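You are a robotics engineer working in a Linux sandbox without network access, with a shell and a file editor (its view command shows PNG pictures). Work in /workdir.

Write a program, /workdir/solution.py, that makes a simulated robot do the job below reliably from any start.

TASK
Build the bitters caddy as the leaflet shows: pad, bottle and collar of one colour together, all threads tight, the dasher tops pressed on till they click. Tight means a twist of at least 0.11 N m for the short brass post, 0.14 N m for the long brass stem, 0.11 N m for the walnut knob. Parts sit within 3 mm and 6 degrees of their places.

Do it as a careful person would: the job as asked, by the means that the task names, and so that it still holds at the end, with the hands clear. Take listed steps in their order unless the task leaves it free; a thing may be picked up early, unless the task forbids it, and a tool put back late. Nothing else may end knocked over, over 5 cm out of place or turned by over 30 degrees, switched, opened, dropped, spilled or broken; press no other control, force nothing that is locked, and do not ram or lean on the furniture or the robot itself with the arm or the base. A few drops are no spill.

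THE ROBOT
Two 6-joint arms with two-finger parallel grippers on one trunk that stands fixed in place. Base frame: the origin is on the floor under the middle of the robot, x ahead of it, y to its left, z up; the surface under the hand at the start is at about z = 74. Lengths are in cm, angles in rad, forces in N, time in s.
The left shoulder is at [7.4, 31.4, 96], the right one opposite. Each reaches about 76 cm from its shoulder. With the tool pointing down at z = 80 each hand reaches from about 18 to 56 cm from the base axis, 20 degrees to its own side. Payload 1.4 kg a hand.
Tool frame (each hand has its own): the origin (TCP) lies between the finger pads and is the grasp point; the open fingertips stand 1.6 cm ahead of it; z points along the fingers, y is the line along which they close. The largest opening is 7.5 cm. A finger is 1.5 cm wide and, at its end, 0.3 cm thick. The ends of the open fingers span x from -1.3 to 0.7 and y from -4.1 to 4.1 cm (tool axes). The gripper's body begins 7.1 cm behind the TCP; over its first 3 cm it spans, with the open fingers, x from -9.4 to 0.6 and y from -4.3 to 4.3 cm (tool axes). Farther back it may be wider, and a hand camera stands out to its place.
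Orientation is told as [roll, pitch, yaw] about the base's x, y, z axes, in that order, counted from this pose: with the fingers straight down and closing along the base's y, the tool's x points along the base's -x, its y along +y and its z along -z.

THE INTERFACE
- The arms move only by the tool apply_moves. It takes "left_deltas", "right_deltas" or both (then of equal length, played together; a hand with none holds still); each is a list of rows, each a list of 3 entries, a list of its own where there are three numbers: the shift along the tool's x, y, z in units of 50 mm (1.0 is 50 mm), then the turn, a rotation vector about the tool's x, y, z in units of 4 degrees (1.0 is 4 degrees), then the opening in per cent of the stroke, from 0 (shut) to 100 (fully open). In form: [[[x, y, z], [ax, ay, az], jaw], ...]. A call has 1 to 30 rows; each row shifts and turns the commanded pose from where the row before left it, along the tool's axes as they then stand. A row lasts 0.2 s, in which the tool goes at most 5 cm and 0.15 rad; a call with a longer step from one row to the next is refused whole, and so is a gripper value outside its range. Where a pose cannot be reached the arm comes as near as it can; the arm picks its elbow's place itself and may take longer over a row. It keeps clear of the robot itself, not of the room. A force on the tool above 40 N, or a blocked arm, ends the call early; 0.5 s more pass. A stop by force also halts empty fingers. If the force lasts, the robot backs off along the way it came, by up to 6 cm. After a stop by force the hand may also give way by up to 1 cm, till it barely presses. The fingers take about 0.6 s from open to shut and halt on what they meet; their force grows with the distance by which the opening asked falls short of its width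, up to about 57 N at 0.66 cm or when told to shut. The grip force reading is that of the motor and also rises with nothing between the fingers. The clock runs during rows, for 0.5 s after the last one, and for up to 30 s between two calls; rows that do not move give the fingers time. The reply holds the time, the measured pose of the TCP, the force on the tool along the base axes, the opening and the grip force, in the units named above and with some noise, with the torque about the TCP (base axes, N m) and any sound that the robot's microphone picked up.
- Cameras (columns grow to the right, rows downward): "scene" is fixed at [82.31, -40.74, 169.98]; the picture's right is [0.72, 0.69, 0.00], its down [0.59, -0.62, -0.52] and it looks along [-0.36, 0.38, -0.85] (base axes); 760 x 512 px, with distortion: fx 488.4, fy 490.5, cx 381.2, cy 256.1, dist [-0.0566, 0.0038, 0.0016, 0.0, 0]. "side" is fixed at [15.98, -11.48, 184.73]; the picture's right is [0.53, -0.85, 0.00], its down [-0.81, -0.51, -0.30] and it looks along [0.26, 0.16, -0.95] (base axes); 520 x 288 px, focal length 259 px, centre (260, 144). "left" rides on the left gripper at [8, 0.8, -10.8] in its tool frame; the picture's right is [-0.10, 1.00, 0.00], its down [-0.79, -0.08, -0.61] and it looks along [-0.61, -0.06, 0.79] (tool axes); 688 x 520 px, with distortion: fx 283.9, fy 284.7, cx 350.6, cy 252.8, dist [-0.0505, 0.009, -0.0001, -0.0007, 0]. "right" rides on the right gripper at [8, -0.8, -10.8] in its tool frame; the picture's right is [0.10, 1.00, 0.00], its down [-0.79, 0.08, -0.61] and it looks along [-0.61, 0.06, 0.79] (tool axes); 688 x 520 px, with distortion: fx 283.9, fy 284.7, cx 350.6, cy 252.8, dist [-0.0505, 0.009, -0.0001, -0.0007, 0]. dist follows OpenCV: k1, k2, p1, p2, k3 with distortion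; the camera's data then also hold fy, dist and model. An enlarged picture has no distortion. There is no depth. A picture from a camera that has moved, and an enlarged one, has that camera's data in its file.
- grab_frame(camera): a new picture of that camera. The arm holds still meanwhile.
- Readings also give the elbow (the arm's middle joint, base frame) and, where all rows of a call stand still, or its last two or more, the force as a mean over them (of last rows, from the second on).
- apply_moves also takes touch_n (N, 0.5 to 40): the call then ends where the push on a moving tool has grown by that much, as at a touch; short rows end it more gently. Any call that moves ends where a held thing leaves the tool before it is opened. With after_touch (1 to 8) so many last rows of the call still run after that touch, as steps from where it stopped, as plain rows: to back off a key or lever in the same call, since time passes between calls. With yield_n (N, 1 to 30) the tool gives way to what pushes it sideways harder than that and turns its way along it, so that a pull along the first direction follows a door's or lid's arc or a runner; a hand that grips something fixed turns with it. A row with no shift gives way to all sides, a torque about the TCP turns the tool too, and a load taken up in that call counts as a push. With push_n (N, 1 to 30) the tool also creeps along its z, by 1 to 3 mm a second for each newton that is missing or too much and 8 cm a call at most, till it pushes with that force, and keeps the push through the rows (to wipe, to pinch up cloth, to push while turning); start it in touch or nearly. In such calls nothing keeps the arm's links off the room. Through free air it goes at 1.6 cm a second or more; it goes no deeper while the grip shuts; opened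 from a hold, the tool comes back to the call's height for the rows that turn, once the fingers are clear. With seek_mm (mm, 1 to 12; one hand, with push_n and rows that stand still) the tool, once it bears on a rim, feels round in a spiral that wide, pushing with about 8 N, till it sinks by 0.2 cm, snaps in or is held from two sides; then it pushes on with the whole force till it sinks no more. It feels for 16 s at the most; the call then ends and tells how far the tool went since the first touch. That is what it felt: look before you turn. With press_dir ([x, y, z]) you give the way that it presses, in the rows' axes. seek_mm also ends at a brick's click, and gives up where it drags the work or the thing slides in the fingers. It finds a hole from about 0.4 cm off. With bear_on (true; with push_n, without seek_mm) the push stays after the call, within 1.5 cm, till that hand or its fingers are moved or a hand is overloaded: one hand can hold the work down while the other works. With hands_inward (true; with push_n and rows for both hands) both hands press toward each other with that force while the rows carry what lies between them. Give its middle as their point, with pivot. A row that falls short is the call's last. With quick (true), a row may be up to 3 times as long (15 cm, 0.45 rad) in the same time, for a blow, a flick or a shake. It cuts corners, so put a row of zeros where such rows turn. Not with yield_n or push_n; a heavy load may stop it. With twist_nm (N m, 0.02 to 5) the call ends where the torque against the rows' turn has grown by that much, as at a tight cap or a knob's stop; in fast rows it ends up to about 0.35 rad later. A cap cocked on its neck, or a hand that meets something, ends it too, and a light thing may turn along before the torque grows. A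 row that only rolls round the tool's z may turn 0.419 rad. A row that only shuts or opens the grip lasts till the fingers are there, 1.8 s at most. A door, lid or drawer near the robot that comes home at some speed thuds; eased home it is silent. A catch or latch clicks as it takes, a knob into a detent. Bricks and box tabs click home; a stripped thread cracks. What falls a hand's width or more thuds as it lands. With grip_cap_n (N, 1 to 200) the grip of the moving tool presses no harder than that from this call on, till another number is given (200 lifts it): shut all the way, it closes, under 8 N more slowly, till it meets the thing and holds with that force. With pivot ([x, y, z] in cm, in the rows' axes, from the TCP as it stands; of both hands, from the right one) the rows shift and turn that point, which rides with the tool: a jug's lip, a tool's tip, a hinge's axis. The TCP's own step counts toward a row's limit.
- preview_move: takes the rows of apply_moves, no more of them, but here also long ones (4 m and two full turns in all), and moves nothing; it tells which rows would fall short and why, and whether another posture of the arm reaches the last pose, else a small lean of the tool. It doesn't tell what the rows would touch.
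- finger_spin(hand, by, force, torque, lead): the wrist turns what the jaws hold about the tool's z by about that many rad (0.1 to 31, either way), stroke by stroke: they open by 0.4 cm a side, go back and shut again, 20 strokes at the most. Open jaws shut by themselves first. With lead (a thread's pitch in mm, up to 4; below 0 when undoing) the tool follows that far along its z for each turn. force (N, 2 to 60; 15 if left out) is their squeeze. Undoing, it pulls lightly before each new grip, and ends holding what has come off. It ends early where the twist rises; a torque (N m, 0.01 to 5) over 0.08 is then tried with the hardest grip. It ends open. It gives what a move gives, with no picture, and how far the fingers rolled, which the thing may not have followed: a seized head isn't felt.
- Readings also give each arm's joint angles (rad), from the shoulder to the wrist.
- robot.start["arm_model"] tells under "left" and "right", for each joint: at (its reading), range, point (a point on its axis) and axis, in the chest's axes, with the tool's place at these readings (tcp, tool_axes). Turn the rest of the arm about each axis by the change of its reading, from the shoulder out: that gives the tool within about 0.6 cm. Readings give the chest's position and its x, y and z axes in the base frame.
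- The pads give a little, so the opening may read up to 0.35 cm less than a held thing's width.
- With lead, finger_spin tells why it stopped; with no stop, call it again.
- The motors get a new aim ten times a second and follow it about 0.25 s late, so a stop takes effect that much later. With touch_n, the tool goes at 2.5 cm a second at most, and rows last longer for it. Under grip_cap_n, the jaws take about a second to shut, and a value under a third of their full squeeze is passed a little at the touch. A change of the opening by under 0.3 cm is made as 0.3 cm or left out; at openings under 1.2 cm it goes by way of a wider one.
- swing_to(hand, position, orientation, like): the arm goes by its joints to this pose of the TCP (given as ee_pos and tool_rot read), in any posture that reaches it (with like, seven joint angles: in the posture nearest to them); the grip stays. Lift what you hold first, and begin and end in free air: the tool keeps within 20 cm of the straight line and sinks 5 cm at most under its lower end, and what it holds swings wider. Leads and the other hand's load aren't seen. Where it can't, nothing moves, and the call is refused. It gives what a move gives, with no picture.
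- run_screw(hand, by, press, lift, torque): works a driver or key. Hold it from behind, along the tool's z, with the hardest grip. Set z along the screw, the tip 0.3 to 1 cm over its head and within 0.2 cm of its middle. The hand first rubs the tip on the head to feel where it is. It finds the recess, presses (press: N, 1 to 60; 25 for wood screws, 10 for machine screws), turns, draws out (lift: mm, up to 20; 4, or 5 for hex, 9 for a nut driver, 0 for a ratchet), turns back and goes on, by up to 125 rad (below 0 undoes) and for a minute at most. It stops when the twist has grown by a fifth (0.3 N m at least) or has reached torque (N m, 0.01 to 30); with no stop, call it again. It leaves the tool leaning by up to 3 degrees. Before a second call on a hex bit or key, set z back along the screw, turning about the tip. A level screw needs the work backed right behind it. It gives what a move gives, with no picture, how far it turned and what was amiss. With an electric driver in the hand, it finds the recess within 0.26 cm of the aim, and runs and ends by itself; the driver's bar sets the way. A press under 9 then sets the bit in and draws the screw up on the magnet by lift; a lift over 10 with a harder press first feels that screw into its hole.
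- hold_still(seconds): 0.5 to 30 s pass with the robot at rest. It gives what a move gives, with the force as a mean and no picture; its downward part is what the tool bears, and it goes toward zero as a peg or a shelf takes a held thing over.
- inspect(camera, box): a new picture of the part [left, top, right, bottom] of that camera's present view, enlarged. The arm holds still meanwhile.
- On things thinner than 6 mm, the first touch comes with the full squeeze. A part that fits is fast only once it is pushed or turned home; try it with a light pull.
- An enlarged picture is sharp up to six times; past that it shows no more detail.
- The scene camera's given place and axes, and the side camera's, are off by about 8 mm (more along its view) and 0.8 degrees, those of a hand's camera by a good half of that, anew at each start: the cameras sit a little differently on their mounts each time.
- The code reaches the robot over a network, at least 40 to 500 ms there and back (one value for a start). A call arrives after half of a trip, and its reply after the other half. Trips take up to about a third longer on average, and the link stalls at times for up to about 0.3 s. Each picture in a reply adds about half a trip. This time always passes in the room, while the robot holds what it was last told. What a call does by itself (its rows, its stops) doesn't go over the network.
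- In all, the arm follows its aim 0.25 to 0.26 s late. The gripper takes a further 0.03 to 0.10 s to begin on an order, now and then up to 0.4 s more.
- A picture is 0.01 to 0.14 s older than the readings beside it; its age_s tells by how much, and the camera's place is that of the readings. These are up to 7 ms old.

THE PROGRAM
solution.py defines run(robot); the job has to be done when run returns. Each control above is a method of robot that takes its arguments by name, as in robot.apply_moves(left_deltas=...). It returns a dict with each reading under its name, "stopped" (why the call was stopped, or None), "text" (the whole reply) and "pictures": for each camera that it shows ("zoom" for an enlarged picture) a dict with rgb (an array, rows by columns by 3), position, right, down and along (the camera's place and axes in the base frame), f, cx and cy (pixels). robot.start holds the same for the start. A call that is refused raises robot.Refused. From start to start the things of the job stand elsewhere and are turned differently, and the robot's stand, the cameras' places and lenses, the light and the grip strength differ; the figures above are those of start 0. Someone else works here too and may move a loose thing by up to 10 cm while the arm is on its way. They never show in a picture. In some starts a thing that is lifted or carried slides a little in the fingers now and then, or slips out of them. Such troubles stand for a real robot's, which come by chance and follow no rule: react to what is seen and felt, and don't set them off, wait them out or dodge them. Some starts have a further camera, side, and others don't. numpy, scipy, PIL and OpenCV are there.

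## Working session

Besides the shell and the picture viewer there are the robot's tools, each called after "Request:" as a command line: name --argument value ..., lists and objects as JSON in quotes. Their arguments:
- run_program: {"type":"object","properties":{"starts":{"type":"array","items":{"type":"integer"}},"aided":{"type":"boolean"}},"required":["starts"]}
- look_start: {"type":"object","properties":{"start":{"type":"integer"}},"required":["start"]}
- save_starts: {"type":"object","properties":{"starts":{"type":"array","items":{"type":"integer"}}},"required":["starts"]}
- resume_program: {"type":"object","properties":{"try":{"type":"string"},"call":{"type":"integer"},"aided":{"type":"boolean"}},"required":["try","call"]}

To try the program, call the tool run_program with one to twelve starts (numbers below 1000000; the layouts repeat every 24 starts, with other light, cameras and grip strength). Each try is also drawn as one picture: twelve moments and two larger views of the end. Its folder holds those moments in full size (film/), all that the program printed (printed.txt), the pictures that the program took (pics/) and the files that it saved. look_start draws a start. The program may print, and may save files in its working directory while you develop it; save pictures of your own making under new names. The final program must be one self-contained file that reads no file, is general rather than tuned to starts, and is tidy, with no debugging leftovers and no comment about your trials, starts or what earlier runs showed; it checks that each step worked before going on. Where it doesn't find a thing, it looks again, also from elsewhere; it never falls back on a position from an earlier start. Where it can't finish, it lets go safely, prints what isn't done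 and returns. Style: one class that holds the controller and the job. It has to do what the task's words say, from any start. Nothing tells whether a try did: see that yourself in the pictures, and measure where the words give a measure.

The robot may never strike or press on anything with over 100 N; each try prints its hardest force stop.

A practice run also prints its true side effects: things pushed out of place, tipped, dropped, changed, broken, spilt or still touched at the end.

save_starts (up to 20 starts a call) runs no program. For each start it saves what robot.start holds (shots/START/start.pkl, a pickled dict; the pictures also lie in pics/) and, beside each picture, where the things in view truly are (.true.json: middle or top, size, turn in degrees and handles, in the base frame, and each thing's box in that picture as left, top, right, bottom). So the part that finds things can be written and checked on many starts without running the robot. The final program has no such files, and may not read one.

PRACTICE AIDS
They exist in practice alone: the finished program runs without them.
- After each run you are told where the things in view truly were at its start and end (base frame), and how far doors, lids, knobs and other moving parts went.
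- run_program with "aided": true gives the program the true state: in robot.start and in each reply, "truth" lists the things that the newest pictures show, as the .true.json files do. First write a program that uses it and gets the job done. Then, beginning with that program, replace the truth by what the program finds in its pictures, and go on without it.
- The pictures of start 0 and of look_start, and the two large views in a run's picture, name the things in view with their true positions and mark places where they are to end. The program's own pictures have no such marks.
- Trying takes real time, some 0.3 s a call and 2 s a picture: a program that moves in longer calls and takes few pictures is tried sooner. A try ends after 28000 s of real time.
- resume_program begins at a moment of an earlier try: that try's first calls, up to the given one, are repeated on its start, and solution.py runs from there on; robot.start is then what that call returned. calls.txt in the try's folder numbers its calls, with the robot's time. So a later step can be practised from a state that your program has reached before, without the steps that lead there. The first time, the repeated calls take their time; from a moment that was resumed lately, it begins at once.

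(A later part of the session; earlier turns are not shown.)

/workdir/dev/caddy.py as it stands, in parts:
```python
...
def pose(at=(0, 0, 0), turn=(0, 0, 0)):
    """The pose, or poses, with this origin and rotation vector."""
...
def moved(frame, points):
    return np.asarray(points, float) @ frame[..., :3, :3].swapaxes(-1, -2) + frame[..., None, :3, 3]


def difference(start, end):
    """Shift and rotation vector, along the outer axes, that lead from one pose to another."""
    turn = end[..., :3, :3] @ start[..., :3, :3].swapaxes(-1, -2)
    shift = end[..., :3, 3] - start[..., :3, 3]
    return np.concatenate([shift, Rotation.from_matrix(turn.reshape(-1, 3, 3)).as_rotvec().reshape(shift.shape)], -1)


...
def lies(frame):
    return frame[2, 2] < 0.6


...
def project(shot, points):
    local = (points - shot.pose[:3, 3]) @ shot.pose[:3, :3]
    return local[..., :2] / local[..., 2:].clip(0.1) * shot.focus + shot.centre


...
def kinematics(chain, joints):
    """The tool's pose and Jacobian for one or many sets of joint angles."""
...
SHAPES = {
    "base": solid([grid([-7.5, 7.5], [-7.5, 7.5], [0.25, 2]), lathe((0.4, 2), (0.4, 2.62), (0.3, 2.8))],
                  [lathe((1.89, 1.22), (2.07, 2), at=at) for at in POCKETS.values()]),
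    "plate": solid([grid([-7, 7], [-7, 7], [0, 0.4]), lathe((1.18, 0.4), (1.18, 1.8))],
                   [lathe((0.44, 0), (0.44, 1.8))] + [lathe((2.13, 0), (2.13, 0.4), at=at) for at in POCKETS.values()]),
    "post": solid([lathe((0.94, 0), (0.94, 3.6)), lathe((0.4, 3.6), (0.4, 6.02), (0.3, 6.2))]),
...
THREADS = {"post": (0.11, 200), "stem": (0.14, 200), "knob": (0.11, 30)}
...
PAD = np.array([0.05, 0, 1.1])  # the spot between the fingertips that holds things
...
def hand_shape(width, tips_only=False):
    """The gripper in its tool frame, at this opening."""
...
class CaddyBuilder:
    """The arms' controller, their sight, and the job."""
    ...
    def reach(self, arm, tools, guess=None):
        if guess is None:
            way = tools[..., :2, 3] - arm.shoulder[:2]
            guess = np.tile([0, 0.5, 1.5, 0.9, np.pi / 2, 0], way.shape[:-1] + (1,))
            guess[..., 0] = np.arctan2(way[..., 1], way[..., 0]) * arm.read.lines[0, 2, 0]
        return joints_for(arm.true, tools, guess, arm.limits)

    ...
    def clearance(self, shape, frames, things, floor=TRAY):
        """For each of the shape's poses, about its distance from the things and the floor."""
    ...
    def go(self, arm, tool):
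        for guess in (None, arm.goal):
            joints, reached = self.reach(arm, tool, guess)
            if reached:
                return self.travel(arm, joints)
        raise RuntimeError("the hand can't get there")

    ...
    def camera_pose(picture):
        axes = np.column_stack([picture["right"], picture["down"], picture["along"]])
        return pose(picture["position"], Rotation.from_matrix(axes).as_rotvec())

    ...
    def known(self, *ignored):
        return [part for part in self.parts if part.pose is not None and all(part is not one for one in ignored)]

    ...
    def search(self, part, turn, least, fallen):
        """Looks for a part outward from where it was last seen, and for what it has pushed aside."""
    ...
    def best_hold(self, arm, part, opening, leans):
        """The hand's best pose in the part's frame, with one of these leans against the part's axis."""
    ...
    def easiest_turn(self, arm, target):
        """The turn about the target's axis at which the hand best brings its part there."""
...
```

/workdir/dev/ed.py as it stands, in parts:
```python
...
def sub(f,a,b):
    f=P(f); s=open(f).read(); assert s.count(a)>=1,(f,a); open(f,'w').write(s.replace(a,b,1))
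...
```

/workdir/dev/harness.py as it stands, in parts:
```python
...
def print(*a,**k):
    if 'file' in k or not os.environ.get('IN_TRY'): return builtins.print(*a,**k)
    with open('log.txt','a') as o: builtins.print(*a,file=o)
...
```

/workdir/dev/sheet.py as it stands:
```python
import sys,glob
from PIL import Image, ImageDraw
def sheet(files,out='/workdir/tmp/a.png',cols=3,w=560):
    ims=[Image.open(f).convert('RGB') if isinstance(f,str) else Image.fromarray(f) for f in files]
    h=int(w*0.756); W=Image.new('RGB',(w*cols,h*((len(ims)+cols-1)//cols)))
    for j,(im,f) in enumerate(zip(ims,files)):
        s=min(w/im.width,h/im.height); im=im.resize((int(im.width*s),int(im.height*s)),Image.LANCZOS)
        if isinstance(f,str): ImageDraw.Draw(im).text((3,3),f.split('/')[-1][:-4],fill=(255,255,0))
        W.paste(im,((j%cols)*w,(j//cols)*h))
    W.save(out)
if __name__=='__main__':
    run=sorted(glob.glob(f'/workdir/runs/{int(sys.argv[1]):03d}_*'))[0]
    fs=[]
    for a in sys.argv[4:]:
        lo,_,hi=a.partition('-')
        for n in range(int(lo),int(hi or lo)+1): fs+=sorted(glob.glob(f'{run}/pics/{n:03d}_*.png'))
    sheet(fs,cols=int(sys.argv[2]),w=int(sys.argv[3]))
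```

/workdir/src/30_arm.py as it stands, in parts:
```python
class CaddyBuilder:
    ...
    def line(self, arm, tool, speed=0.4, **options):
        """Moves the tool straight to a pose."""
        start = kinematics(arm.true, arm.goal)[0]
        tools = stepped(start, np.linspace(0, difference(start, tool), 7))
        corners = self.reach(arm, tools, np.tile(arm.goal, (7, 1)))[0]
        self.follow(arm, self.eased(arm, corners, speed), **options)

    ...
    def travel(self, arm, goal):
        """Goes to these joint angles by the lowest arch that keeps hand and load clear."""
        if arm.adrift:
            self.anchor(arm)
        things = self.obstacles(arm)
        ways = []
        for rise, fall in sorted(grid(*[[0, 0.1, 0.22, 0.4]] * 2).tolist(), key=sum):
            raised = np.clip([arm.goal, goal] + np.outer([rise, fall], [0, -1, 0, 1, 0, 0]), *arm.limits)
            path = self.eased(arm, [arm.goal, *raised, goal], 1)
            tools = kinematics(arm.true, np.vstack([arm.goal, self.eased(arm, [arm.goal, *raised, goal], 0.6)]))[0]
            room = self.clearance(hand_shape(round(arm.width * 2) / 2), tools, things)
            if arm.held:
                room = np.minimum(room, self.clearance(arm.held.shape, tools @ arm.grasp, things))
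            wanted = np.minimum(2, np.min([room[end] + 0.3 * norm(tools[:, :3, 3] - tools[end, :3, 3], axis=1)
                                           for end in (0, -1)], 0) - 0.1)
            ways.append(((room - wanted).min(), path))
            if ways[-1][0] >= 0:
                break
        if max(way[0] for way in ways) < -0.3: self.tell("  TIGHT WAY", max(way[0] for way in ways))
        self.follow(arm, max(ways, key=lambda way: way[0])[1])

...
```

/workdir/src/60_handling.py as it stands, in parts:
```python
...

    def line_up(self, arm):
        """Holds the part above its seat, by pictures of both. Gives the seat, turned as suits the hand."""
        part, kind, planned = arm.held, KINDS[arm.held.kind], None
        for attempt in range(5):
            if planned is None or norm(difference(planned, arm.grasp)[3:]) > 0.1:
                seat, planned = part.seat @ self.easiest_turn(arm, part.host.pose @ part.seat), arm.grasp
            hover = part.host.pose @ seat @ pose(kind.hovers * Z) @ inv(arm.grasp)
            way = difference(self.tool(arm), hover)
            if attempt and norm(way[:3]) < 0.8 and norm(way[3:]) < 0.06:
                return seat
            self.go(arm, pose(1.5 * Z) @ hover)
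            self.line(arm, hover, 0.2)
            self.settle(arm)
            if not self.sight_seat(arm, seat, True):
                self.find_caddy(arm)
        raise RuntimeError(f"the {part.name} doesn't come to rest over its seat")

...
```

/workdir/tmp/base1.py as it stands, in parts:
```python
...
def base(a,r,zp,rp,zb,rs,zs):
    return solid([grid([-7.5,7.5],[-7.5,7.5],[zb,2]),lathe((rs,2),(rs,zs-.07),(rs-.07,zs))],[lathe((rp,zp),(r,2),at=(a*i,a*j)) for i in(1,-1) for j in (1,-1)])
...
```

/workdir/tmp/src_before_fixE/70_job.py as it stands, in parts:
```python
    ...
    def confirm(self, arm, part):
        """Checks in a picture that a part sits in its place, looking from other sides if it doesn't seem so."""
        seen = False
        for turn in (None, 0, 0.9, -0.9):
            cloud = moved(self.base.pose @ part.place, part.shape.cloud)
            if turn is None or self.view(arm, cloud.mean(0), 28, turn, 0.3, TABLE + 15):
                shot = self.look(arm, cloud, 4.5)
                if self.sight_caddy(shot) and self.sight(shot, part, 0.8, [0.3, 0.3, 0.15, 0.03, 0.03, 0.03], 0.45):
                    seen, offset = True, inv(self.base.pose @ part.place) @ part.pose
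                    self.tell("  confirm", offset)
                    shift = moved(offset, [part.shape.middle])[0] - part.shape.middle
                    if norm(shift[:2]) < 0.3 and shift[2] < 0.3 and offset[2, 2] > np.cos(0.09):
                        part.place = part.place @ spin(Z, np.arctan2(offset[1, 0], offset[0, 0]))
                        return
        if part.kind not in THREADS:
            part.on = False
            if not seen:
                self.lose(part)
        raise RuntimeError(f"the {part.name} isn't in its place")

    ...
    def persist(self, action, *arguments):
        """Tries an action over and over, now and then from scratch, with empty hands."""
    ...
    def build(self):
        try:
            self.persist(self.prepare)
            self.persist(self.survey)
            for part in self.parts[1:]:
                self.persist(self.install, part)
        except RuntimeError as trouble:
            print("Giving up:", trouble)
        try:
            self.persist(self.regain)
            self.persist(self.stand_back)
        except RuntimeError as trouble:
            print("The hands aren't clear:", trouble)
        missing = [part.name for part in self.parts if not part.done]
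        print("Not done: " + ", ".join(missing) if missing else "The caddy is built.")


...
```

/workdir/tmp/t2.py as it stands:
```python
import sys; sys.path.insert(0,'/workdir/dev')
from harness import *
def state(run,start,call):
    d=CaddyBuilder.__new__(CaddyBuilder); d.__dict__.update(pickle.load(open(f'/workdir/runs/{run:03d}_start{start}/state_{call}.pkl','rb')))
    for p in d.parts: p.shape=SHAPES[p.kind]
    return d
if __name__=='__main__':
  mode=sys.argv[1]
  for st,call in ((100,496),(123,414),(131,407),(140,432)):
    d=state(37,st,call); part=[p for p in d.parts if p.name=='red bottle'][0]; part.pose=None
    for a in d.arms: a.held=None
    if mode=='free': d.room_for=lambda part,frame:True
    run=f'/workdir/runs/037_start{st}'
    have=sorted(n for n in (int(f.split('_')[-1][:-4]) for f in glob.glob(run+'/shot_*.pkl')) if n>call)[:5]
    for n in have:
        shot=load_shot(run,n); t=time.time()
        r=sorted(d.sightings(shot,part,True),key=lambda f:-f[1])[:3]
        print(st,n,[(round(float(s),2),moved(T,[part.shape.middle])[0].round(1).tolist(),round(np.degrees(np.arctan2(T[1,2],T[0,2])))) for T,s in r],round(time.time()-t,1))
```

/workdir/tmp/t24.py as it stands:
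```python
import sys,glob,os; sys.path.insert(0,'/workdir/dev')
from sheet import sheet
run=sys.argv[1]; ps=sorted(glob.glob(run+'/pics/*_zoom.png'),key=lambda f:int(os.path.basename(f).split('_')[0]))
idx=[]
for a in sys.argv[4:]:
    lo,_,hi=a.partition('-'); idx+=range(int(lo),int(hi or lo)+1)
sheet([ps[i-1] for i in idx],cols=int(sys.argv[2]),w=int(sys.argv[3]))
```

View /workdir/tmp/a.png

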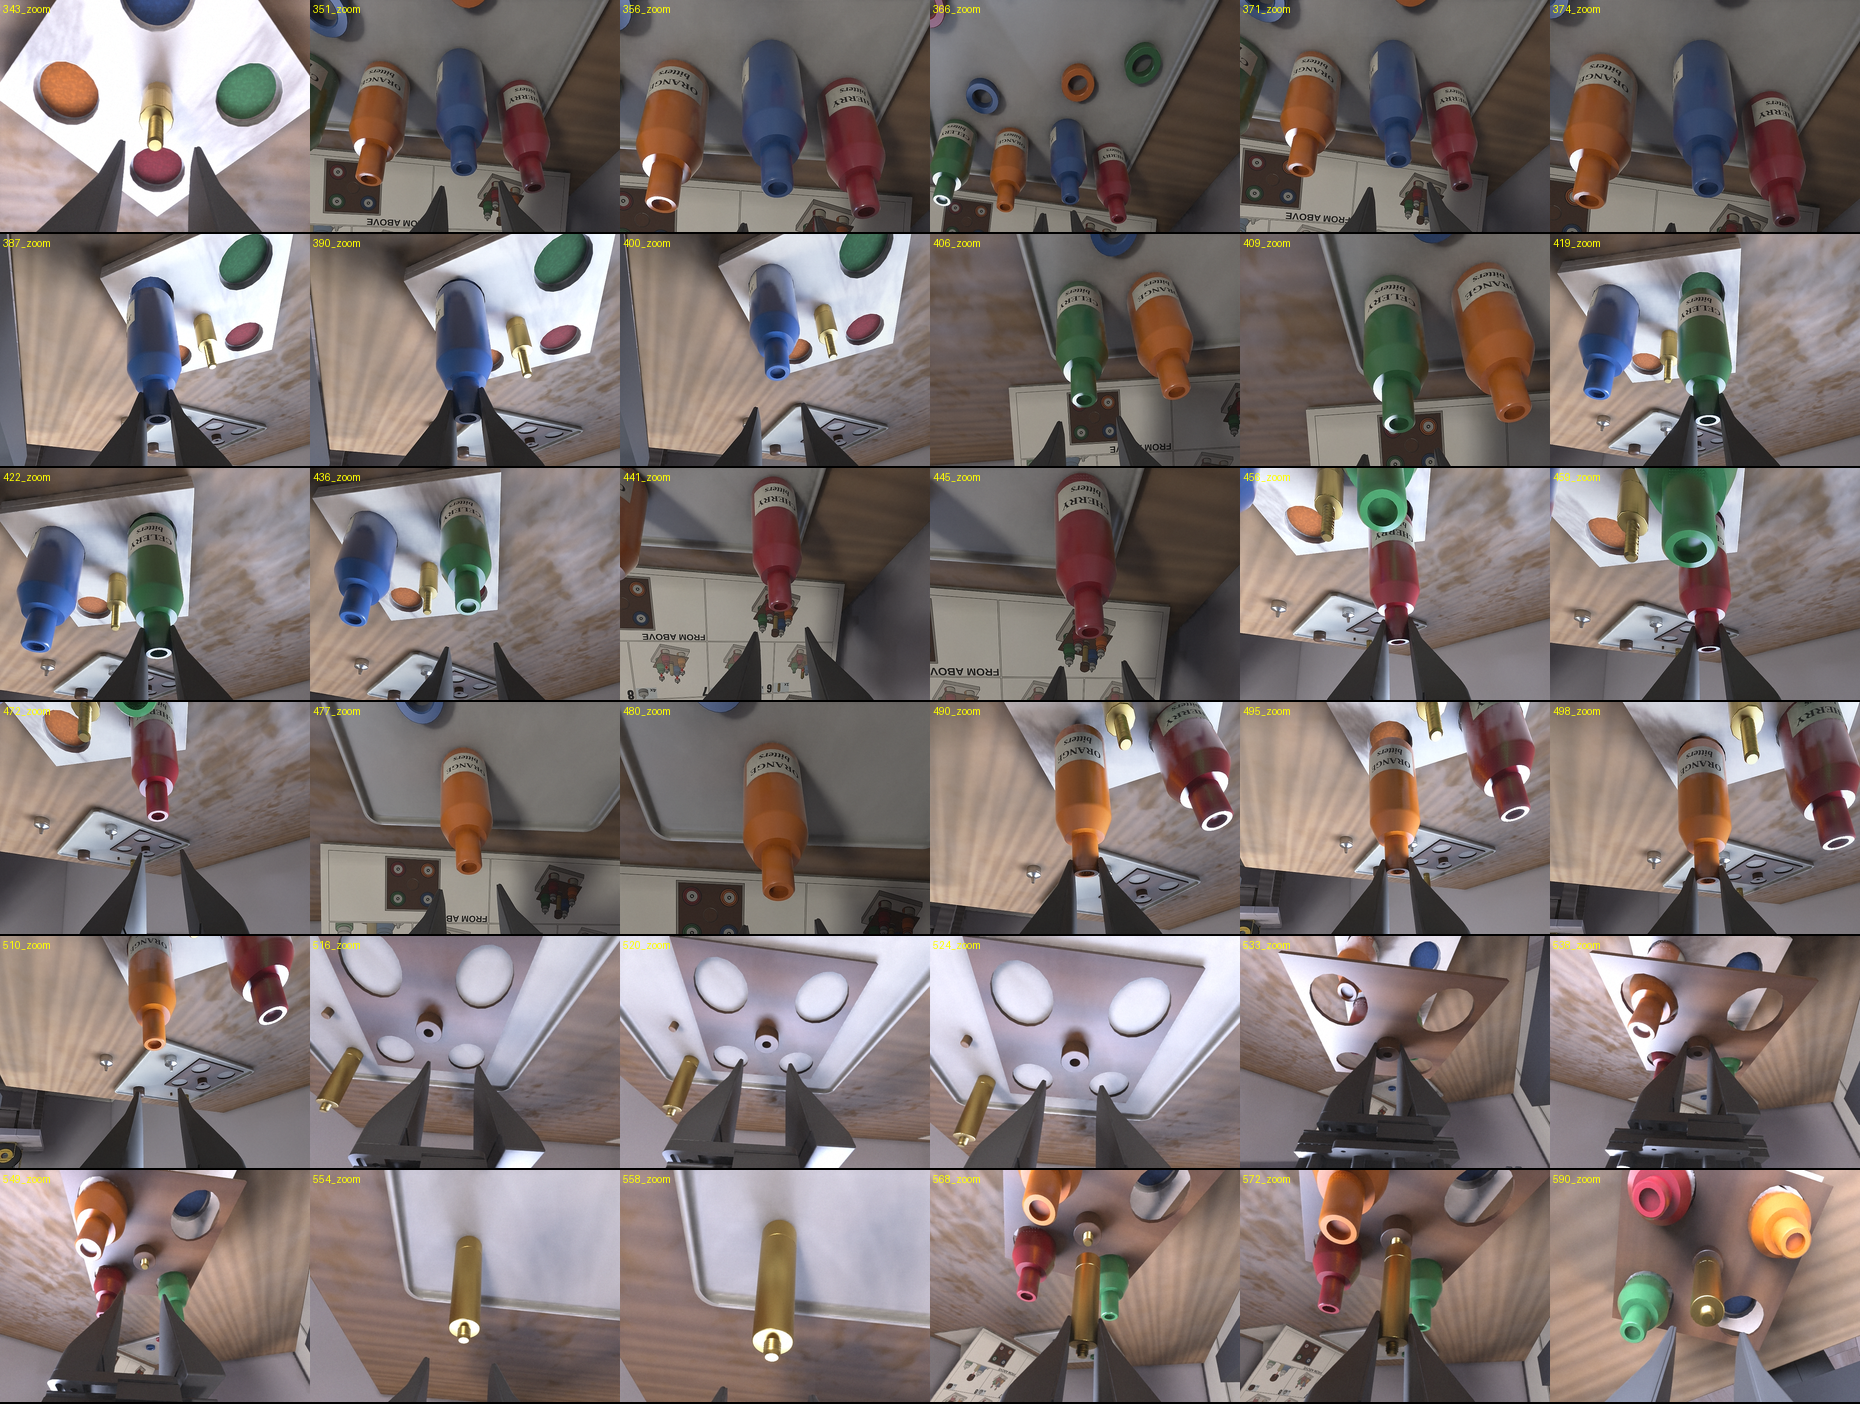

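```bash
cd /workdir; cat > tmp/t25.py <<'EOF'
import sys,json; sys.path.insert(0,'/workdir/tmp')
from t2 import *
run='/workdir/runs/049_start223'
rt=np.array([-0.10,1,0]); dn=np.array([-0.79,-0.08,-0.61]); al=np.array([-0.61,-0.06,0.79])
mount=pose([8,.8,-10.8],Rotation.from_matrix(np.column_stack([rt,dn,al])).as_rotvec())
blue=Record(shape=SHAPES['bottle'],pose=pose([26.7,0.3,75.22]))
for n in (400,419,422,436,456,459,472,477,490,495,498,510):
    j=json.load(open(f'{run}/pics/{n}_zoom.json')); 
    import os
    print(n,j['position'],j['along'],j['f'],j['cx'],j['cy'])
    C=CaddyBuilder.camera_pose(j); T=C@inv(mount)
    d=CaddyBuilder.__new__(CaddyBuilder)
    print('    tool',T[:3,3].round(1),'z',T[:3,2].round(2),'x',T[:3,0].round(2),'clear',d.clearance(hand_shape(2.),T[None],[blue],0).round(1))
EOF
python3 tmp/t25.py; sed -n '408,462p' runs/049_start223/calls.txt | tr '\n' ';'; cd dev; python3 ../tmp/t24.py /workdir/runs/049_start223 3 600 70 72 75 76 78 81
```

```text
400 [19.99, 9.73, 96.32] [0.4617, -0.8018, -0.3794] 462.5 353.9 433.9
    tool [26.2 -1.  91. ] z [ 0.26 -0.43 -0.87] x [-0.5   0.71 -0.5 ] clear [2.4]
419 [23.12, 14.35, 95.07] [0.6391, -0.6571, -0.3997] 462.1 346.7 410.5
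    tool [31.7  5.6 89.5] z [ 0.34 -0.34 -0.88] x [-0.68  0.56 -0.48] clear [3.]
422 [23.42, 14.05, 93.56] [0.6337, -0.6489, -0.4211] 477.7 348.7 408.1
    tool [31.9  5.4 87.7] z [ 0.33 -0.33 -0.89] x [-0.68  0.57 -0.46] clear [3.]
436 [23.69, 13.86, 96.8] [0.6428, -0.6509, -0.4038] 478.1 357.8 448.2
    tool [32.3  5.2 91.1] z [ 0.34 -0.33 -0.88] x [-0.68  0.56 -0.48] clear [3.]
456 [28.29, 9.47, 92.66] [0.6842, -0.6913, -0.2324] 404.4 347.8 381.5
    tool [37.5  0.2 89.3] z [ 0.45 -0.44 -0.78] x [-0.61  0.49 -0.63] clear [3.]
459 [28.33, 9.71, 91.02] [0.687, -0.6955, -0.2101] 422.3 348.8 397.6
    tool [37.5  0.4 88. ] z [ 0.46 -0.45 -0.76] x [-0.6   0.48 -0.64] clear [3.]
472 [28.71, 9.43, 94.24] [0.6867, -0.7024, -0.1873] 400.0 357.8 377.7
    tool [37.9  0.  91.5] z [ 0.47 -0.47 -0.75] x [-0.58  0.47 -0.66] clear [3.]
477 [48.73, 36.66, 94.95] [0.909, 0.1288, -0.3964] 500.6 353.7 468.8
    tool [60.9 38.4 89.4] z [ 0.48  0.08 -0.87] x [-0.85 -0.2  -0.48] clear [3.]
490 [25.82, 4.66, 95.01] [0.4584, -0.7894, -0.4083] 467.5 345.1 402.5
    tool [31.9 -5.9 89.3] z [ 0.24 -0.41 -0.88] x [-0.52  0.71 -0.47] clear [3.]
495 [25.18, 5.53, 93.8] [0.5039, -0.8326, -0.23] 421.0 348.0 396.4
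    tool [31.9 -5.6 90.5] z [ 0.33 -0.54 -0.78] x [-0.48  0.61 -0.63] clear [3.]
498 [25.33, 5.55, 92.24] [0.4995, -0.8346, -0.2321] 444.3 348.3 417.6
    tool [32.  -5.6 88.9] z [ 0.32 -0.54 -0.78] x [-0.48  0.61 -0.62] clear [3.]
510 [25.48, 4.97, 95.43] [0.5098, -0.8354, -0.2058] 412.9 351.9 389.9
    tool [32.3 -6.2 92.4] z [ 0.34 -0.55 -0.76] x [-0.48  0.6  -0.65] clear [3.]
408 923.9 s apply_moves;409 927.4 s apply_moves;410 927.6 s inspect;411 928.8 s apply_moves;412 932.2 s apply_moves;413 935.7 s apply_moves;414 939.2 s apply_moves;415 941.1 s apply_moves;416 944.6 s apply_moves;417 945.9 s apply_moves;418 948.6 s apply_moves;419 950.9 s apply_moves;420 952.1 s apply_moves;421 954.2 s apply_moves;422 954.4 s inspect;423 955.8 s apply_moves;424 956.8 s swing_to;425 961.5 s apply_moves;426 965.0 s apply_moves;427 965.2 s inspect;428 966.5 s apply_moves;429 969.9 s apply_moves;430 970.1 s inspect;431 971.5 s apply_moves;432 973.4 s apply_moves;433 976.9 s apply_moves;434 978.1 s apply_moves;435 980.9 s apply_moves;436 987.6 s apply_moves;437 989.1 s apply_moves;438 992.5 s apply_moves;439 996.0 s apply_moves;440 996.2 s inspect;441 998.3 s apply_moves;442 999.8 s apply_moves;443 1003.3 s apply_moves;444 1003.5 s inspect;445 1006.0 s apply_moves;446 1009.5 s apply_moves;447 1009.6 s inspect;448 1011.1 s apply_moves;449 1014.6 s apply_moves;450 1018.1 s apply_moves;451 1021.6 s apply_moves;452 1023.5 s apply_moves;453 1026.9 s apply_moves;454 1028.3 s apply_moves;455 1031.0 s apply_moves;456 1033.2 s apply_moves;457 1034.5 s apply_moves;458 1036.6 s apply_moves;459 1036.8 s inspect;460 1038.1 s swing_to;461 1043.4 s apply_moves;462 1044.5 s apply_moves;
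```

View /workdir/runs/049_start223/film/06_1052s.png

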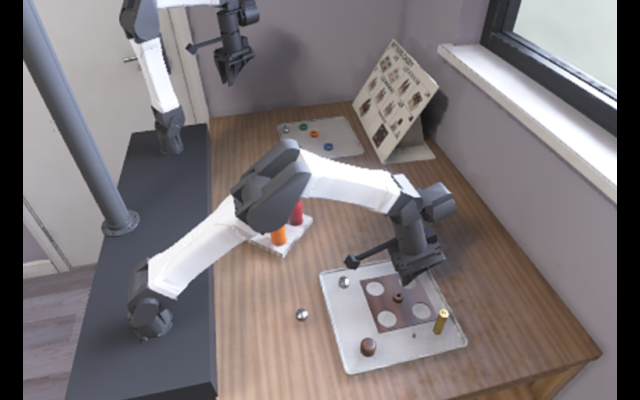

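View /workdir/runs/049_start223/film/05_853s.png

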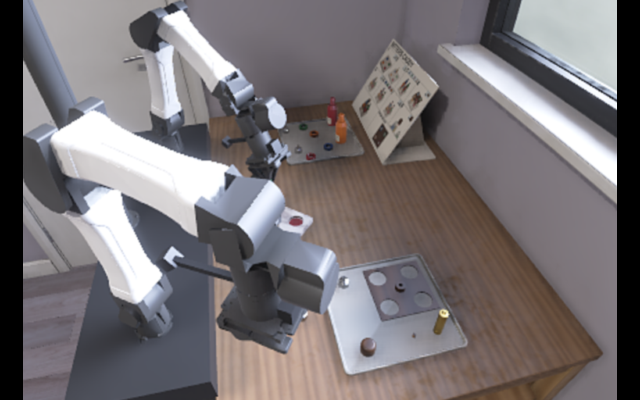

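```bash
cd /workdir; cat > tmp/t26.py <<'EOF'
import sys,json; sys.path.insert(0,'/workdir/tmp')
from t2 import *
from sheet import sheet
run='/workdir/runs/049_start223'; ims=[]
for n in (436,456,459,472,490,495,498,510,533):
    j=json.load(open(f'{run}/pics/{n}_zoom.json')); im=cv2.imread(f'{run}/pics/{n}_zoom.png')[...,::-1].copy()
    sh=Record(pose=CaddyBuilder.camera_pose(j),focus=j['f'],centre=np.array([j['cx'],j['cy']]))
    im=cv2.copyMakeBorder(im,150,0,150,0,cv2.BORDER_CONSTANT)
    for at,c in (((26.7,.3),(0,255,255)),((32.3,6.4),(0,255,0)),((38.3,.8),(255,0,255)),((32.7,-5.2),(255,255,0))):
        for u in project(sh,moved(pose([*at,75.22]),SHAPES['bottle'].cloud)): 
            if abs(u).max()<3000: cv2.circle(im,tuple((u+150).astype(int).tolist()),2,c,-1)
    cv2.putText(im,str(n),(5,30),0,1,(255,255,0),2); ims.append(im)
sheet(ims,cols=3,w=560)
EOF
python3 tmp/t26.py
```

```text
(no output)
```

View /workdir/tmp/a.png

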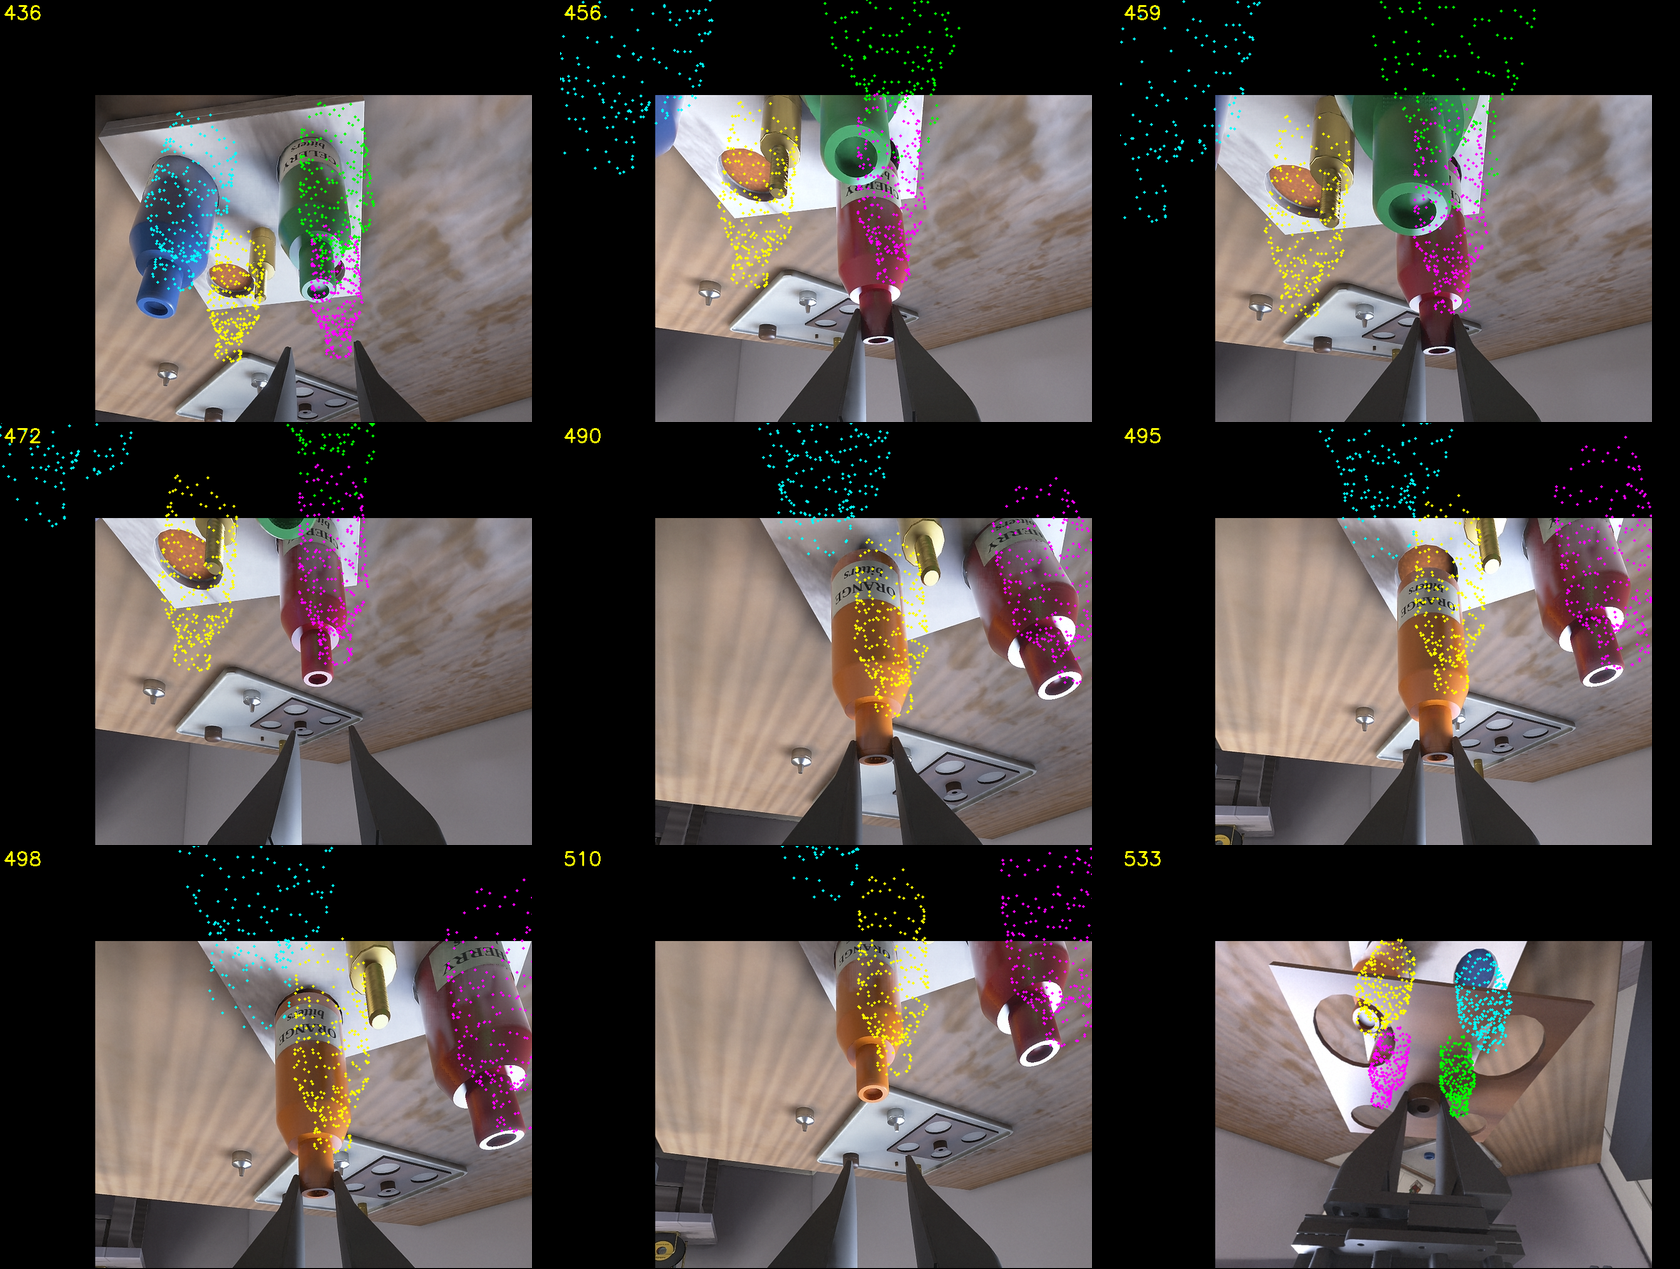

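```bash
cd /workdir; cat > tmp/t27.py <<'EOF'
import sys,re; sys.path.insert(0,'/workdir/tmp')
from t2 import *
from multiprocessing import Pool
def job(f):
    run,st=map(int,re.search(r'runs/(\d+)_start(\d+)',f).groups()); out=[]
    for m in re.finditer(r'\[(\d+)\] ===== (blue|green|red) bottle done',open(f).read()):
        d=state(run,st,int(m[1])); d.tell=lambda *a:None; d.setbacks=0
        part=[p for p in d.parts if not p.done][0]; arm=d.left
        if part.pose is None or lies(part.pose): continue
        hold=d.best_hold(arm,part,3.4,np.arange(10)*.09); arm.goal=arm.joints=d.reach(arm,pose(4.5*Z)@part.pose@hold)[0]; arm.held,arm.grasp,arm.width,arm.adrift=part,inv(hold),1.7,False
        seat=part.seat@d.easiest_turn(arm,part.host.pose@part.seat); hover=part.host.pose@seat@pose(2.8*Z)@inv(arm.grasp)
        got=[]; d.follow=lambda arm,path,*a,**k: got.append(path)
        d.go(arm,pose(1.5*Z)@hover); path=got[0]
        dense=np.vstack([np.linspace(a,b,5)[:-1] for a,b in zip(path,path[1:])]); T=kinematics(arm.true,dense)[0]
        bs=[p for p in d.parts if p.done and p.kind=='bottle']; res=[]
        for sw,dz in((0,0),(.2,0),(-.2,0),(0,1.5)):
            G=pose(-dz*Z)@T@pose(PAD,sw*Y)@pose(-PAD)@arm.grasp
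            res.append(round(float(d.clearance(part.shape,G,bs,0).min()),1))
        G=T@arm.grasp; c=d.clearance(part.shape,G,bs,0); i=c.argmin()
        out.append(f'{st} {part.name[:6]:6} rows {len(path)} top {G[:,2,3].max():.1f} clear {res} at {(G[i,:3,3]-d.base.pose[:3,3]).round(1)} hand {d.clearance(hand_shape(2.),T,bs,0).min():.1f}')
    return out
with Pool(2) as p:
    for r in p.imap(job,sorted(glob.glob('/workdir/runs/045_*/log.txt'))+sorted(glob.glob('/workdir/runs/048_*/log.txt'))): print('\n'.join(r),flush=True)
EOF
timeout 200 python3 tmp/t27.py; grep -h "TIGHT WAY" runs/04[5-8]*/log.txt | wc -l
```

```text
44
multiprocessing.pool.RemoteTraceback: 
"""
Traceback (most recent call last):
  File "/workdir/tmp/t27.py", line 10, in job
    hold=d.best_hold(arm,part,3.4,np.arange(10)*.09); arm.goal=arm.joints=d.reach(arm,pose(4.5*Z)@part.pose@hold)[0]; arm.held,arm.grasp,arm.width,arm.adrift=part,inv(hold),1.7,False
  File "/workdir/dev/caddy.py", line 991, in best_hold
    tools, things = tools[kept], self.obstacles(arm, part)
                                 ~~~~~~~~~~~~~~^^^^^^^^^^^
  File "/workdir/dev/caddy.py", line 445, in obstacles
    self.leftmost = max([self.leftmost] + [part.pose[1, 3] for part in self.known()])
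                         ^^^^^^^^^^^^^
AttributeError: 'CaddyBuilder' object has no attribute 'leftmost'
"""

The above exception was the direct cause of the following exception:

Traceback (most recent call last):
  File "/workdir/tmp/t27.py", line 23, in <module>
    for r in p.imap(job,sorted(glob.glob('/workdir/runs/045_*/log.txt'))+sorted(glob.glob('/workdir/runs/048_*/log.txt'))): print('\n'.join(r),flush=True)
             ~~~~~~^^^^^^^^^^^^^^^^^^^^^^^^^^^^^^^^^^^^^^^^^^^^^^^^^^^^^^^^^^^^^^^^^^^^^^^^^^^^^^^^^^^^^^^^^^^^^^^^^^^^^^^
AttributeError: 'CaddyBuilder' object has no attribute 'leftmost'
```

```bash
cd /workdir; sed -i 's/d.setbacks=0/d.setbacks=0; d.leftmost=43/' tmp/t27.py; timeout 200 python3 tmp/t27.py
```

```text
172 green  rows 18 top 79.8 clear [3.0, 2.2, 3.0, 3.0] at [28.6 36.9  4.8] hand 3.0
172 red bo rows 35 top 95.6 clear [3.0, 3.0, 3.0, 2.7] at [28.5 55.4  5.3] hand 3.0
172 orange rows 27 top 89.4 clear [3.0, 2.6, 2.3, 1.6] at [-5.3  6.5 15. ] hand 3.0
173 green  rows 16 top 80.8 clear [3.0, 3.0, 3.0, 3.0] at [28.5 31.8  4.7] hand 3.0
173 red bo rows 26 top 88.4 clear [2.8, 0.9, 3.0, 2.8] at [5.3 1.7 8.7] hand 3.0
173 orange rows 28 top 94.7 clear [1.1, 0.1, 1.6, 0.4] at [-2.4 -2.  12.6] hand 3.0
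174 green  rows 16 top 79.7 clear [3.0, 2.2, 3.0, 3.0] at [28.8 32.   4.6] hand 3.0
174 red bo rows 33 top 91.6 clear [3.0, 3.0, 3.0, 3.0] at [28.8 51.2  5. ] hand 3.0
174 orange rows 26 top 89.0 clear [2.8, 2.4, 2.3, 1.4] at [-5.7  6.6 14.7] hand 3.0
175 green  rows 17 top 80.9 clear [3.0, 3.0, 3.0, 3.0] at [28.  32.2  4.5] hand 3.0
175 red bo rows 26 top 88.2 clear [2.9, 0.9, 3.0, 2.8] at [5.3 2.  8.6] hand 3.0
175 orange rows 28 top 94.3 clear [1.3, 0.2, 1.3, 0.1] at [ 1.8  0.3 13.3] hand 3.0
176 green  rows 15 top 79.6 clear [3.0, 2.1, 3.0, 3.0] at [26.5 30.5  4.8] hand 3.0
176 red bo rows 33 top 91.6 clear [3.0, 3.0, 3.0, 3.0] at [29.3 50.1  4.9] hand 3.0
176 orange rows 26 top 89.5 clear [3.0, 2.8, 2.0, 1.7] at [27.2 36.9  5.1] hand 3.0
177 green  rows 16 top 80.8 clear [3.0, 3.0, 3.0, 3.0] at [28.2 28.5  4.7] hand 3.0
177 red bo rows 25 top 88.6 clear [2.7, 0.9, 3.0, 2.7] at [5.1 2.1 8.8] hand 3.0
177 orange rows 27 top 91.9 clear [0.9, 0.1, 2.0, 0.4] at [-2.4 -1.9 13. ] hand 3.0
178 green  rows 28 top 94.8 clear [3.0, 3.0, 3.0, 3.0] at [29.5 32.5  4.9] hand 3.0
178 red bo rows 30 top 89.6 clear [3.0, 3.0, 1.6, 2.8] at [29.2 51.   5.2] hand 3.0
178 orange rows 18 top 81.1 clear [2.9, 3.0, 1.3, 2.9] at [3.8 6.8 6.1] hand 3.0
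179 green  rows 16 top 79.8 clear [3.0, 2.2, 3.0, 3.0] at [28.8 31.4  4.7] hand 3.0
179 red bo rows 32 top 91.3 clear [3.0, 3.0, 3.0, 2.7] at [28.9 50.3  5.3] hand 3.0
179 orange rows 26 top 88.7 clear [2.6, 2.2, 2.3, 1.2] at [-5.5  6.4 14.5] hand 3.0
180 green  rows 13 top 79.9 clear [3.0, 2.2, 3.0, 3.0] at [30.4 19.2  4.4] hand 3.0
180 red bo rows 29 top 95.5 clear [3.0, 3.0, 3.0, 3.0] at [30.1 38.6  5.3] hand 3.0
180 orange rows 22 top 89.4 clear [2.8, 2.7, 2.1, 1.4] at [ 5.4  7.5 14.6] hand 3.0
181 green  rows 16 top 79.7 clear [3.0, 2.2, 3.0, 3.0] at [28.3 32.7  4.7] hand 3.0
181 red bo rows 32 top 91.5 clear [3.0, 3.0, 3.0, 2.9] at [27.9 51.7  5.2] hand 3.0
181 orange rows 26 top 89.1 clear [2.8, 2.3, 2.2, 1.3] at [ 4.2  8.7 14.8] hand 3.0
182 green  rows 23 top 85.5 clear [3.0, 3.0, 2.3, 3.0] at [28.4 33.2  4.6] hand 3.0
182 red bo rows 25 top 88.7 clear [3.0, 3.0, 3.0, 3.0] at [27.9 52.1  5.5] hand 3.0
182 orange rows 18 top 79.8 clear [3.0, 2.2, 3.0, 3.0] at [28.2 39.   5.1] hand 3.0
183 green  rows 22 top 85.4 clear [3.0, 3.0, 2.3, 3.0] at [28.4 32.3  4.7] hand 3.0
183 red bo rows 25 top 88.5 clear [3.0, 3.0, 3.0, 3.0] at [28.2 50.8  5.4] hand 3.0
183 orange rows 18 top 79.8 clear [3.0, 2.2, 3.0, 3.0] at [28.1 37.8  5.1] hand 3.0
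208 green  rows 15 top 81.0 clear [3.0, 3.0, 3.0, 3.0] at [29.5 25.9  4.4] hand 3.0
208 red bo rows 24 top 87.9 clear [2.9, 0.9, 3.0, 2.9] at [4.8 1.2 7.8] hand 3.0
208 orange rows 26 top 95.4 clear [1.6, 0.2, 1.6, 0.5] at [-1.9 -3.  11.2] hand 3.0
209 green  rows 30 top 91.6 clear [3.0, 3.0, 3.0, 3.0] at [29.3 42.   4.9] hand 3.0
209 red bo rows 33 top 89.8 clear [3.0, 3.0, 1.8, 2.9] at [29.  60.4  5.1] hand 3.0
209 orange rows 21 top 81.5 clear [3.0, 3.0, 1.8, 3.0] at [29.3 47.5  5. ] hand 3.0
210 green  rows 22 top 85.5 clear [3.0, 3.0, 2.3, 3.0] at [29.4 32.   4.6] hand 3.0
210 red bo rows 25 top 88.4 clear [3.0, 3.0, 3.0, 3.0] at [29.5 50.7  5.1] hand 3.0
210 orange rows 19 top 79.6 clear [3.0, 2.2, 3.0, 3.0] at [30.6 38.6  3.8] hand 3.0
211 green  rows 28 top 95.0 clear [3.0, 3.0, 3.0, 3.0] at [30.6 31.7  4.8] hand 3.0
211 red bo rows 30 top 89.3 clear [2.6, 3.0, 1.0, 2.0] at [ 2.2  5.  12.2] hand 3.0
211 orange rows 18 top 81.5 clear [2.4, 3.0, 0.9, 2.4] at [4.3 6.7 6.3] hand 3.0
212 green  rows 15 top 79.7 clear [3.0, 2.2, 3.0, 3.0] at [31.  26.9  4. ] hand 3.0
212 red bo rows 31 top 91.2 clear [3.0, 3.0, 3.0, 3.0] at [30.8 46.6  4.1] hand 3.0
212 orange rows 26 top 89.1 clear [2.8, 2.4, 2.3, 1.4] at [ 5.5  7.4 14.8] hand 3.0
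213 green  rows 24 top 91.9 clear [3.0, 3.0, 3.0, 1.9] at [28.3 26.5  4.7] hand 3.0
213 red bo rows 29 top 89.1 clear [3.0, 3.0, 2.1, 3.0] at [28.7 45.6  5.4] hand 3.0
213 orange rows 17 top 80.8 clear [2.9, 3.0, 1.4, 2.9] at [3.9 6.6 6.1] hand 3.0
214 green  rows 16 top 80.8 clear [3.0, 3.0, 3.0, 3.0] at [28.8 32.   4.7] hand 3.0
214 red bo rows 27 top 87.5 clear [2.8, 0.9, 3.0, 2.8] at [5.2 1.5 8.6] hand 3.0
214 orange rows 29 top 94.3 clear [1.1, 0.0, 1.5, 0.2] at [-2.5 -2.  12.4] hand 3.0
215 green  rows 28 top 95.1 clear [3.0, 3.0, 3.0, 3.0] at [28.1 31.6  4.8] hand 3.0
215 red bo rows 29 top 88.9 clear [3.0, 3.0, 1.8, 2.8] at [28.  49.8  5.2] hand 3.0
215 orange rows 18 top 81.0 clear [2.8, 3.0, 1.2, 2.8] at [3.5 6.7 6.1] hand 3.0
216 green  rows 23 top 85.5 clear [3.0, 3.0, 2.3, 3.0] at [27.  33.4  4.7] hand 3.0
216 red bo rows 26 top 88.2 clear [3.0, 3.0, 3.0, 3.0] at [26.6 52.1  5. ] hand 3.0
216 orange rows 19 top 79.9 clear [3.0, 2.2, 3.0, 3.0] at [27.  39.2  4.9] hand 3.0
217 green  rows 25 top 90.9 clear [2.9, 2.9, 2.9, 1.8] at [ 9.   5.2 14.9] hand 3.0
217 red bo rows 30 top 88.7 clear [2.8, 3.0, 1.1, 2.3] at [ 3.5  5.9 12.4] hand 3.0
217 orange rows 18 top 81.1 clear [2.7, 3.0, 1.1, 2.7] at [4.3 6.8 6.2] hand 3.0
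218 green  rows 23 top 85.4 clear [3.0, 3.0, 2.5, 3.0] at [30.1 37.3  4.4] hand 3.0
218 red bo rows 27 top 88.5 clear [3.0, 3.0, 3.0, 3.0] at [30.6 56.2  5.2] hand 3.0
218 orange rows 19 top 79.9 clear [3.0, 2.2, 3.0, 3.0] at [30.3 43.   5. ] hand 3.0
219 green  rows 21 top 85.6 clear [3.0, 3.0, 2.2, 3.0] at [30.1 27.2  4.6] hand 3.0
219 red bo rows 24 top 88.3 clear [3.0, 3.0, 3.0, 3.0] at [30.  46.1  5.3] hand 3.0
219 orange rows 16 top 79.9 clear [3.0, 2.2, 3.0, 3.0] at [30.  33.1  5.2] hand 3.0
```

```bash
cd /workdir; cp -r src tmp/src_before_fixF; cat > tmp/e.py <<'EOF'
import sys; sys.path.insert(0,'/workdir/dev')
from ed import *
sub('60_handling.py','''            self.go(arm, pose(1.5 * Z) @ hover)
            self.line(arm, hover, 0.2)
''','''            self.come_down(arm, hover, attempt == 0)
''')
sub('60_handling.py','''    def line_up(self, arm):
''','''    def come_down(self, arm, tool, from_afar):
        """Lowers the load straight to a pose. From afar it first goes over all that is built, as high as it can."""
        top = max(moved(one.pose, one.shape.cloud)[:, 2].max() for one in self.known() if one.on)
        bottom = moved(tool @ arm.grasp, arm.held.shape.cloud)[:, 2].min()
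        overs = pose(np.outer(np.linspace(max(1.5, (top + 3.5 - bottom) * from_afar), 1.5, 8), Z)) @ tool
        self.go(arm, overs[self.reach(arm, overs)[1].argmax()])
        self.line(arm, tool, 0.2)

    def line_up(self, arm):
''')
sub('30_arm.py','''            wanted = np.minimum(2, np.min([room[end] + 0.3 * norm(tools[:, :3, 3] - tools[end, :3, 3], axis=1)
                                           for end in (0, -1)], 0) - 0.1)
''','''            near_ends = [room[end] + 0.3 * norm(tools[:, :3, 3] - tools[end, :3, 3], axis=1) - 0.1 for end in (0, -1)]
            wanted = np.min(near_ends, 0).clip(max=2.8 if arm.held else 2)  # a load may slide or swing in the fingers
''')
sub('70_job.py','''        if part.kind not in THREADS:
            part.on = False
''','''        if part.kind not in THREADS:
            part.on = part.done = False
''')
sub('70_job.py','''            for part in self.parts[1:]:
                self.persist(self.install, part)
''','''            bottles = [part for part in self.parts if part.kind == "bottle"]
            for part in self.parts[1:]:
                if part.kind == "plate":  # till the plate holds them the bottles can topple, so they are checked again
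                    for bottle in bottles[:-1]:
                        self.persist(self.install, bottle)
                self.persist(self.install, part)
''')
build()
EOF
python3 tmp/e.py; python3 - <<'EOF'
s=open('/workdir/tmp/t27.py').read()
s=s.replace("got=[]; d.follow=lambda arm,path,*a,**k: got.append(path)","got=[]; d.follow=lambda arm,path,*a,**k: (got.append(path),setattr(arm,'goal',path[-1]))")
s=s.replace("d.go(arm,pose(1.5*Z)@hover); path=got[0]","d.come_down(arm,hover,True); path=np.vstack(got); via=(kinematics(arm.true,got[0][-1])[0]@arm.grasp)[2,3]; err=norm(difference(kinematics(arm.true,path[-1])[0],hover))")
s=s.replace("top {G[:,2,3].max():.1f}","via {via:.1f} err {err:.2f} top {G[:,2,3].max():.1f} qspare {np.minimum(path-arm.limits[0],arm.limits[1]-path).min():.2f}")
s=s.replace("(blue|green|red) bottle done","(brass post|blue bottle|green bottle|red bottle) done")
open('/workdir/tmp/t28.py','w').write(s)
EOF
timeout 250 python3 tmp/t28.py | awk '{print}' | cut -c1-130
```

```text
multiprocessing.pool.RemoteTraceback: 
"""
Traceback (most recent call last):
  File "/workdir/tmp/t28.py", line 11, in job
    seat=part.seat@d.easiest_turn(arm,part.host.pose@part.seat); hover=part.host.pose@seat@pose(2.8*Z)@inv(arm.grasp)
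                   ~~~~~~~~~~~~~~^^^^^^^^^^^^^^^^^^^^^^^^^^^^^^
  File "/workdir/dev/caddy.py", line 1127, in easiest_turn
    return turns[self.cheapest(costs, f"there is no room to fit the {part.name}")]
                 ~~~~~~~~~~~~~^^^^^^^^^^^^^^^^^^^^^^^^^^^^^^^^^^^^^^^^^^^^^^^^^^^
  File "/workdir/dev/caddy.py", line 464, in cheapest
    raise RuntimeError(trouble)
RuntimeError: there is no room to fit the blue bottle
"""

The above exception was the direct cause of the following exception:

Traceback (most recent call last):
  File "/workdir/tmp/t28.py", line 23, in <module>
    for r in p.imap(job,sorted(glob.glob('/workdir/runs/045_*/log.txt'))+sorted(glob.glob('/workdir/runs/048_*/log.txt'))): print('\n'.join(r),flush=True)
             ~~~~~~^^^^^^^^^^^^^^^^^^^^^^^^^^^^^^^^^^^^^^^^^^^^^^^^^^^^^^^^^^^^^^^^^^^^^^^^^^^^^^^^^^^^^^^^^^^^^^^^^^^^^^^
RuntimeError: there is no room to fit the blue bottle
```

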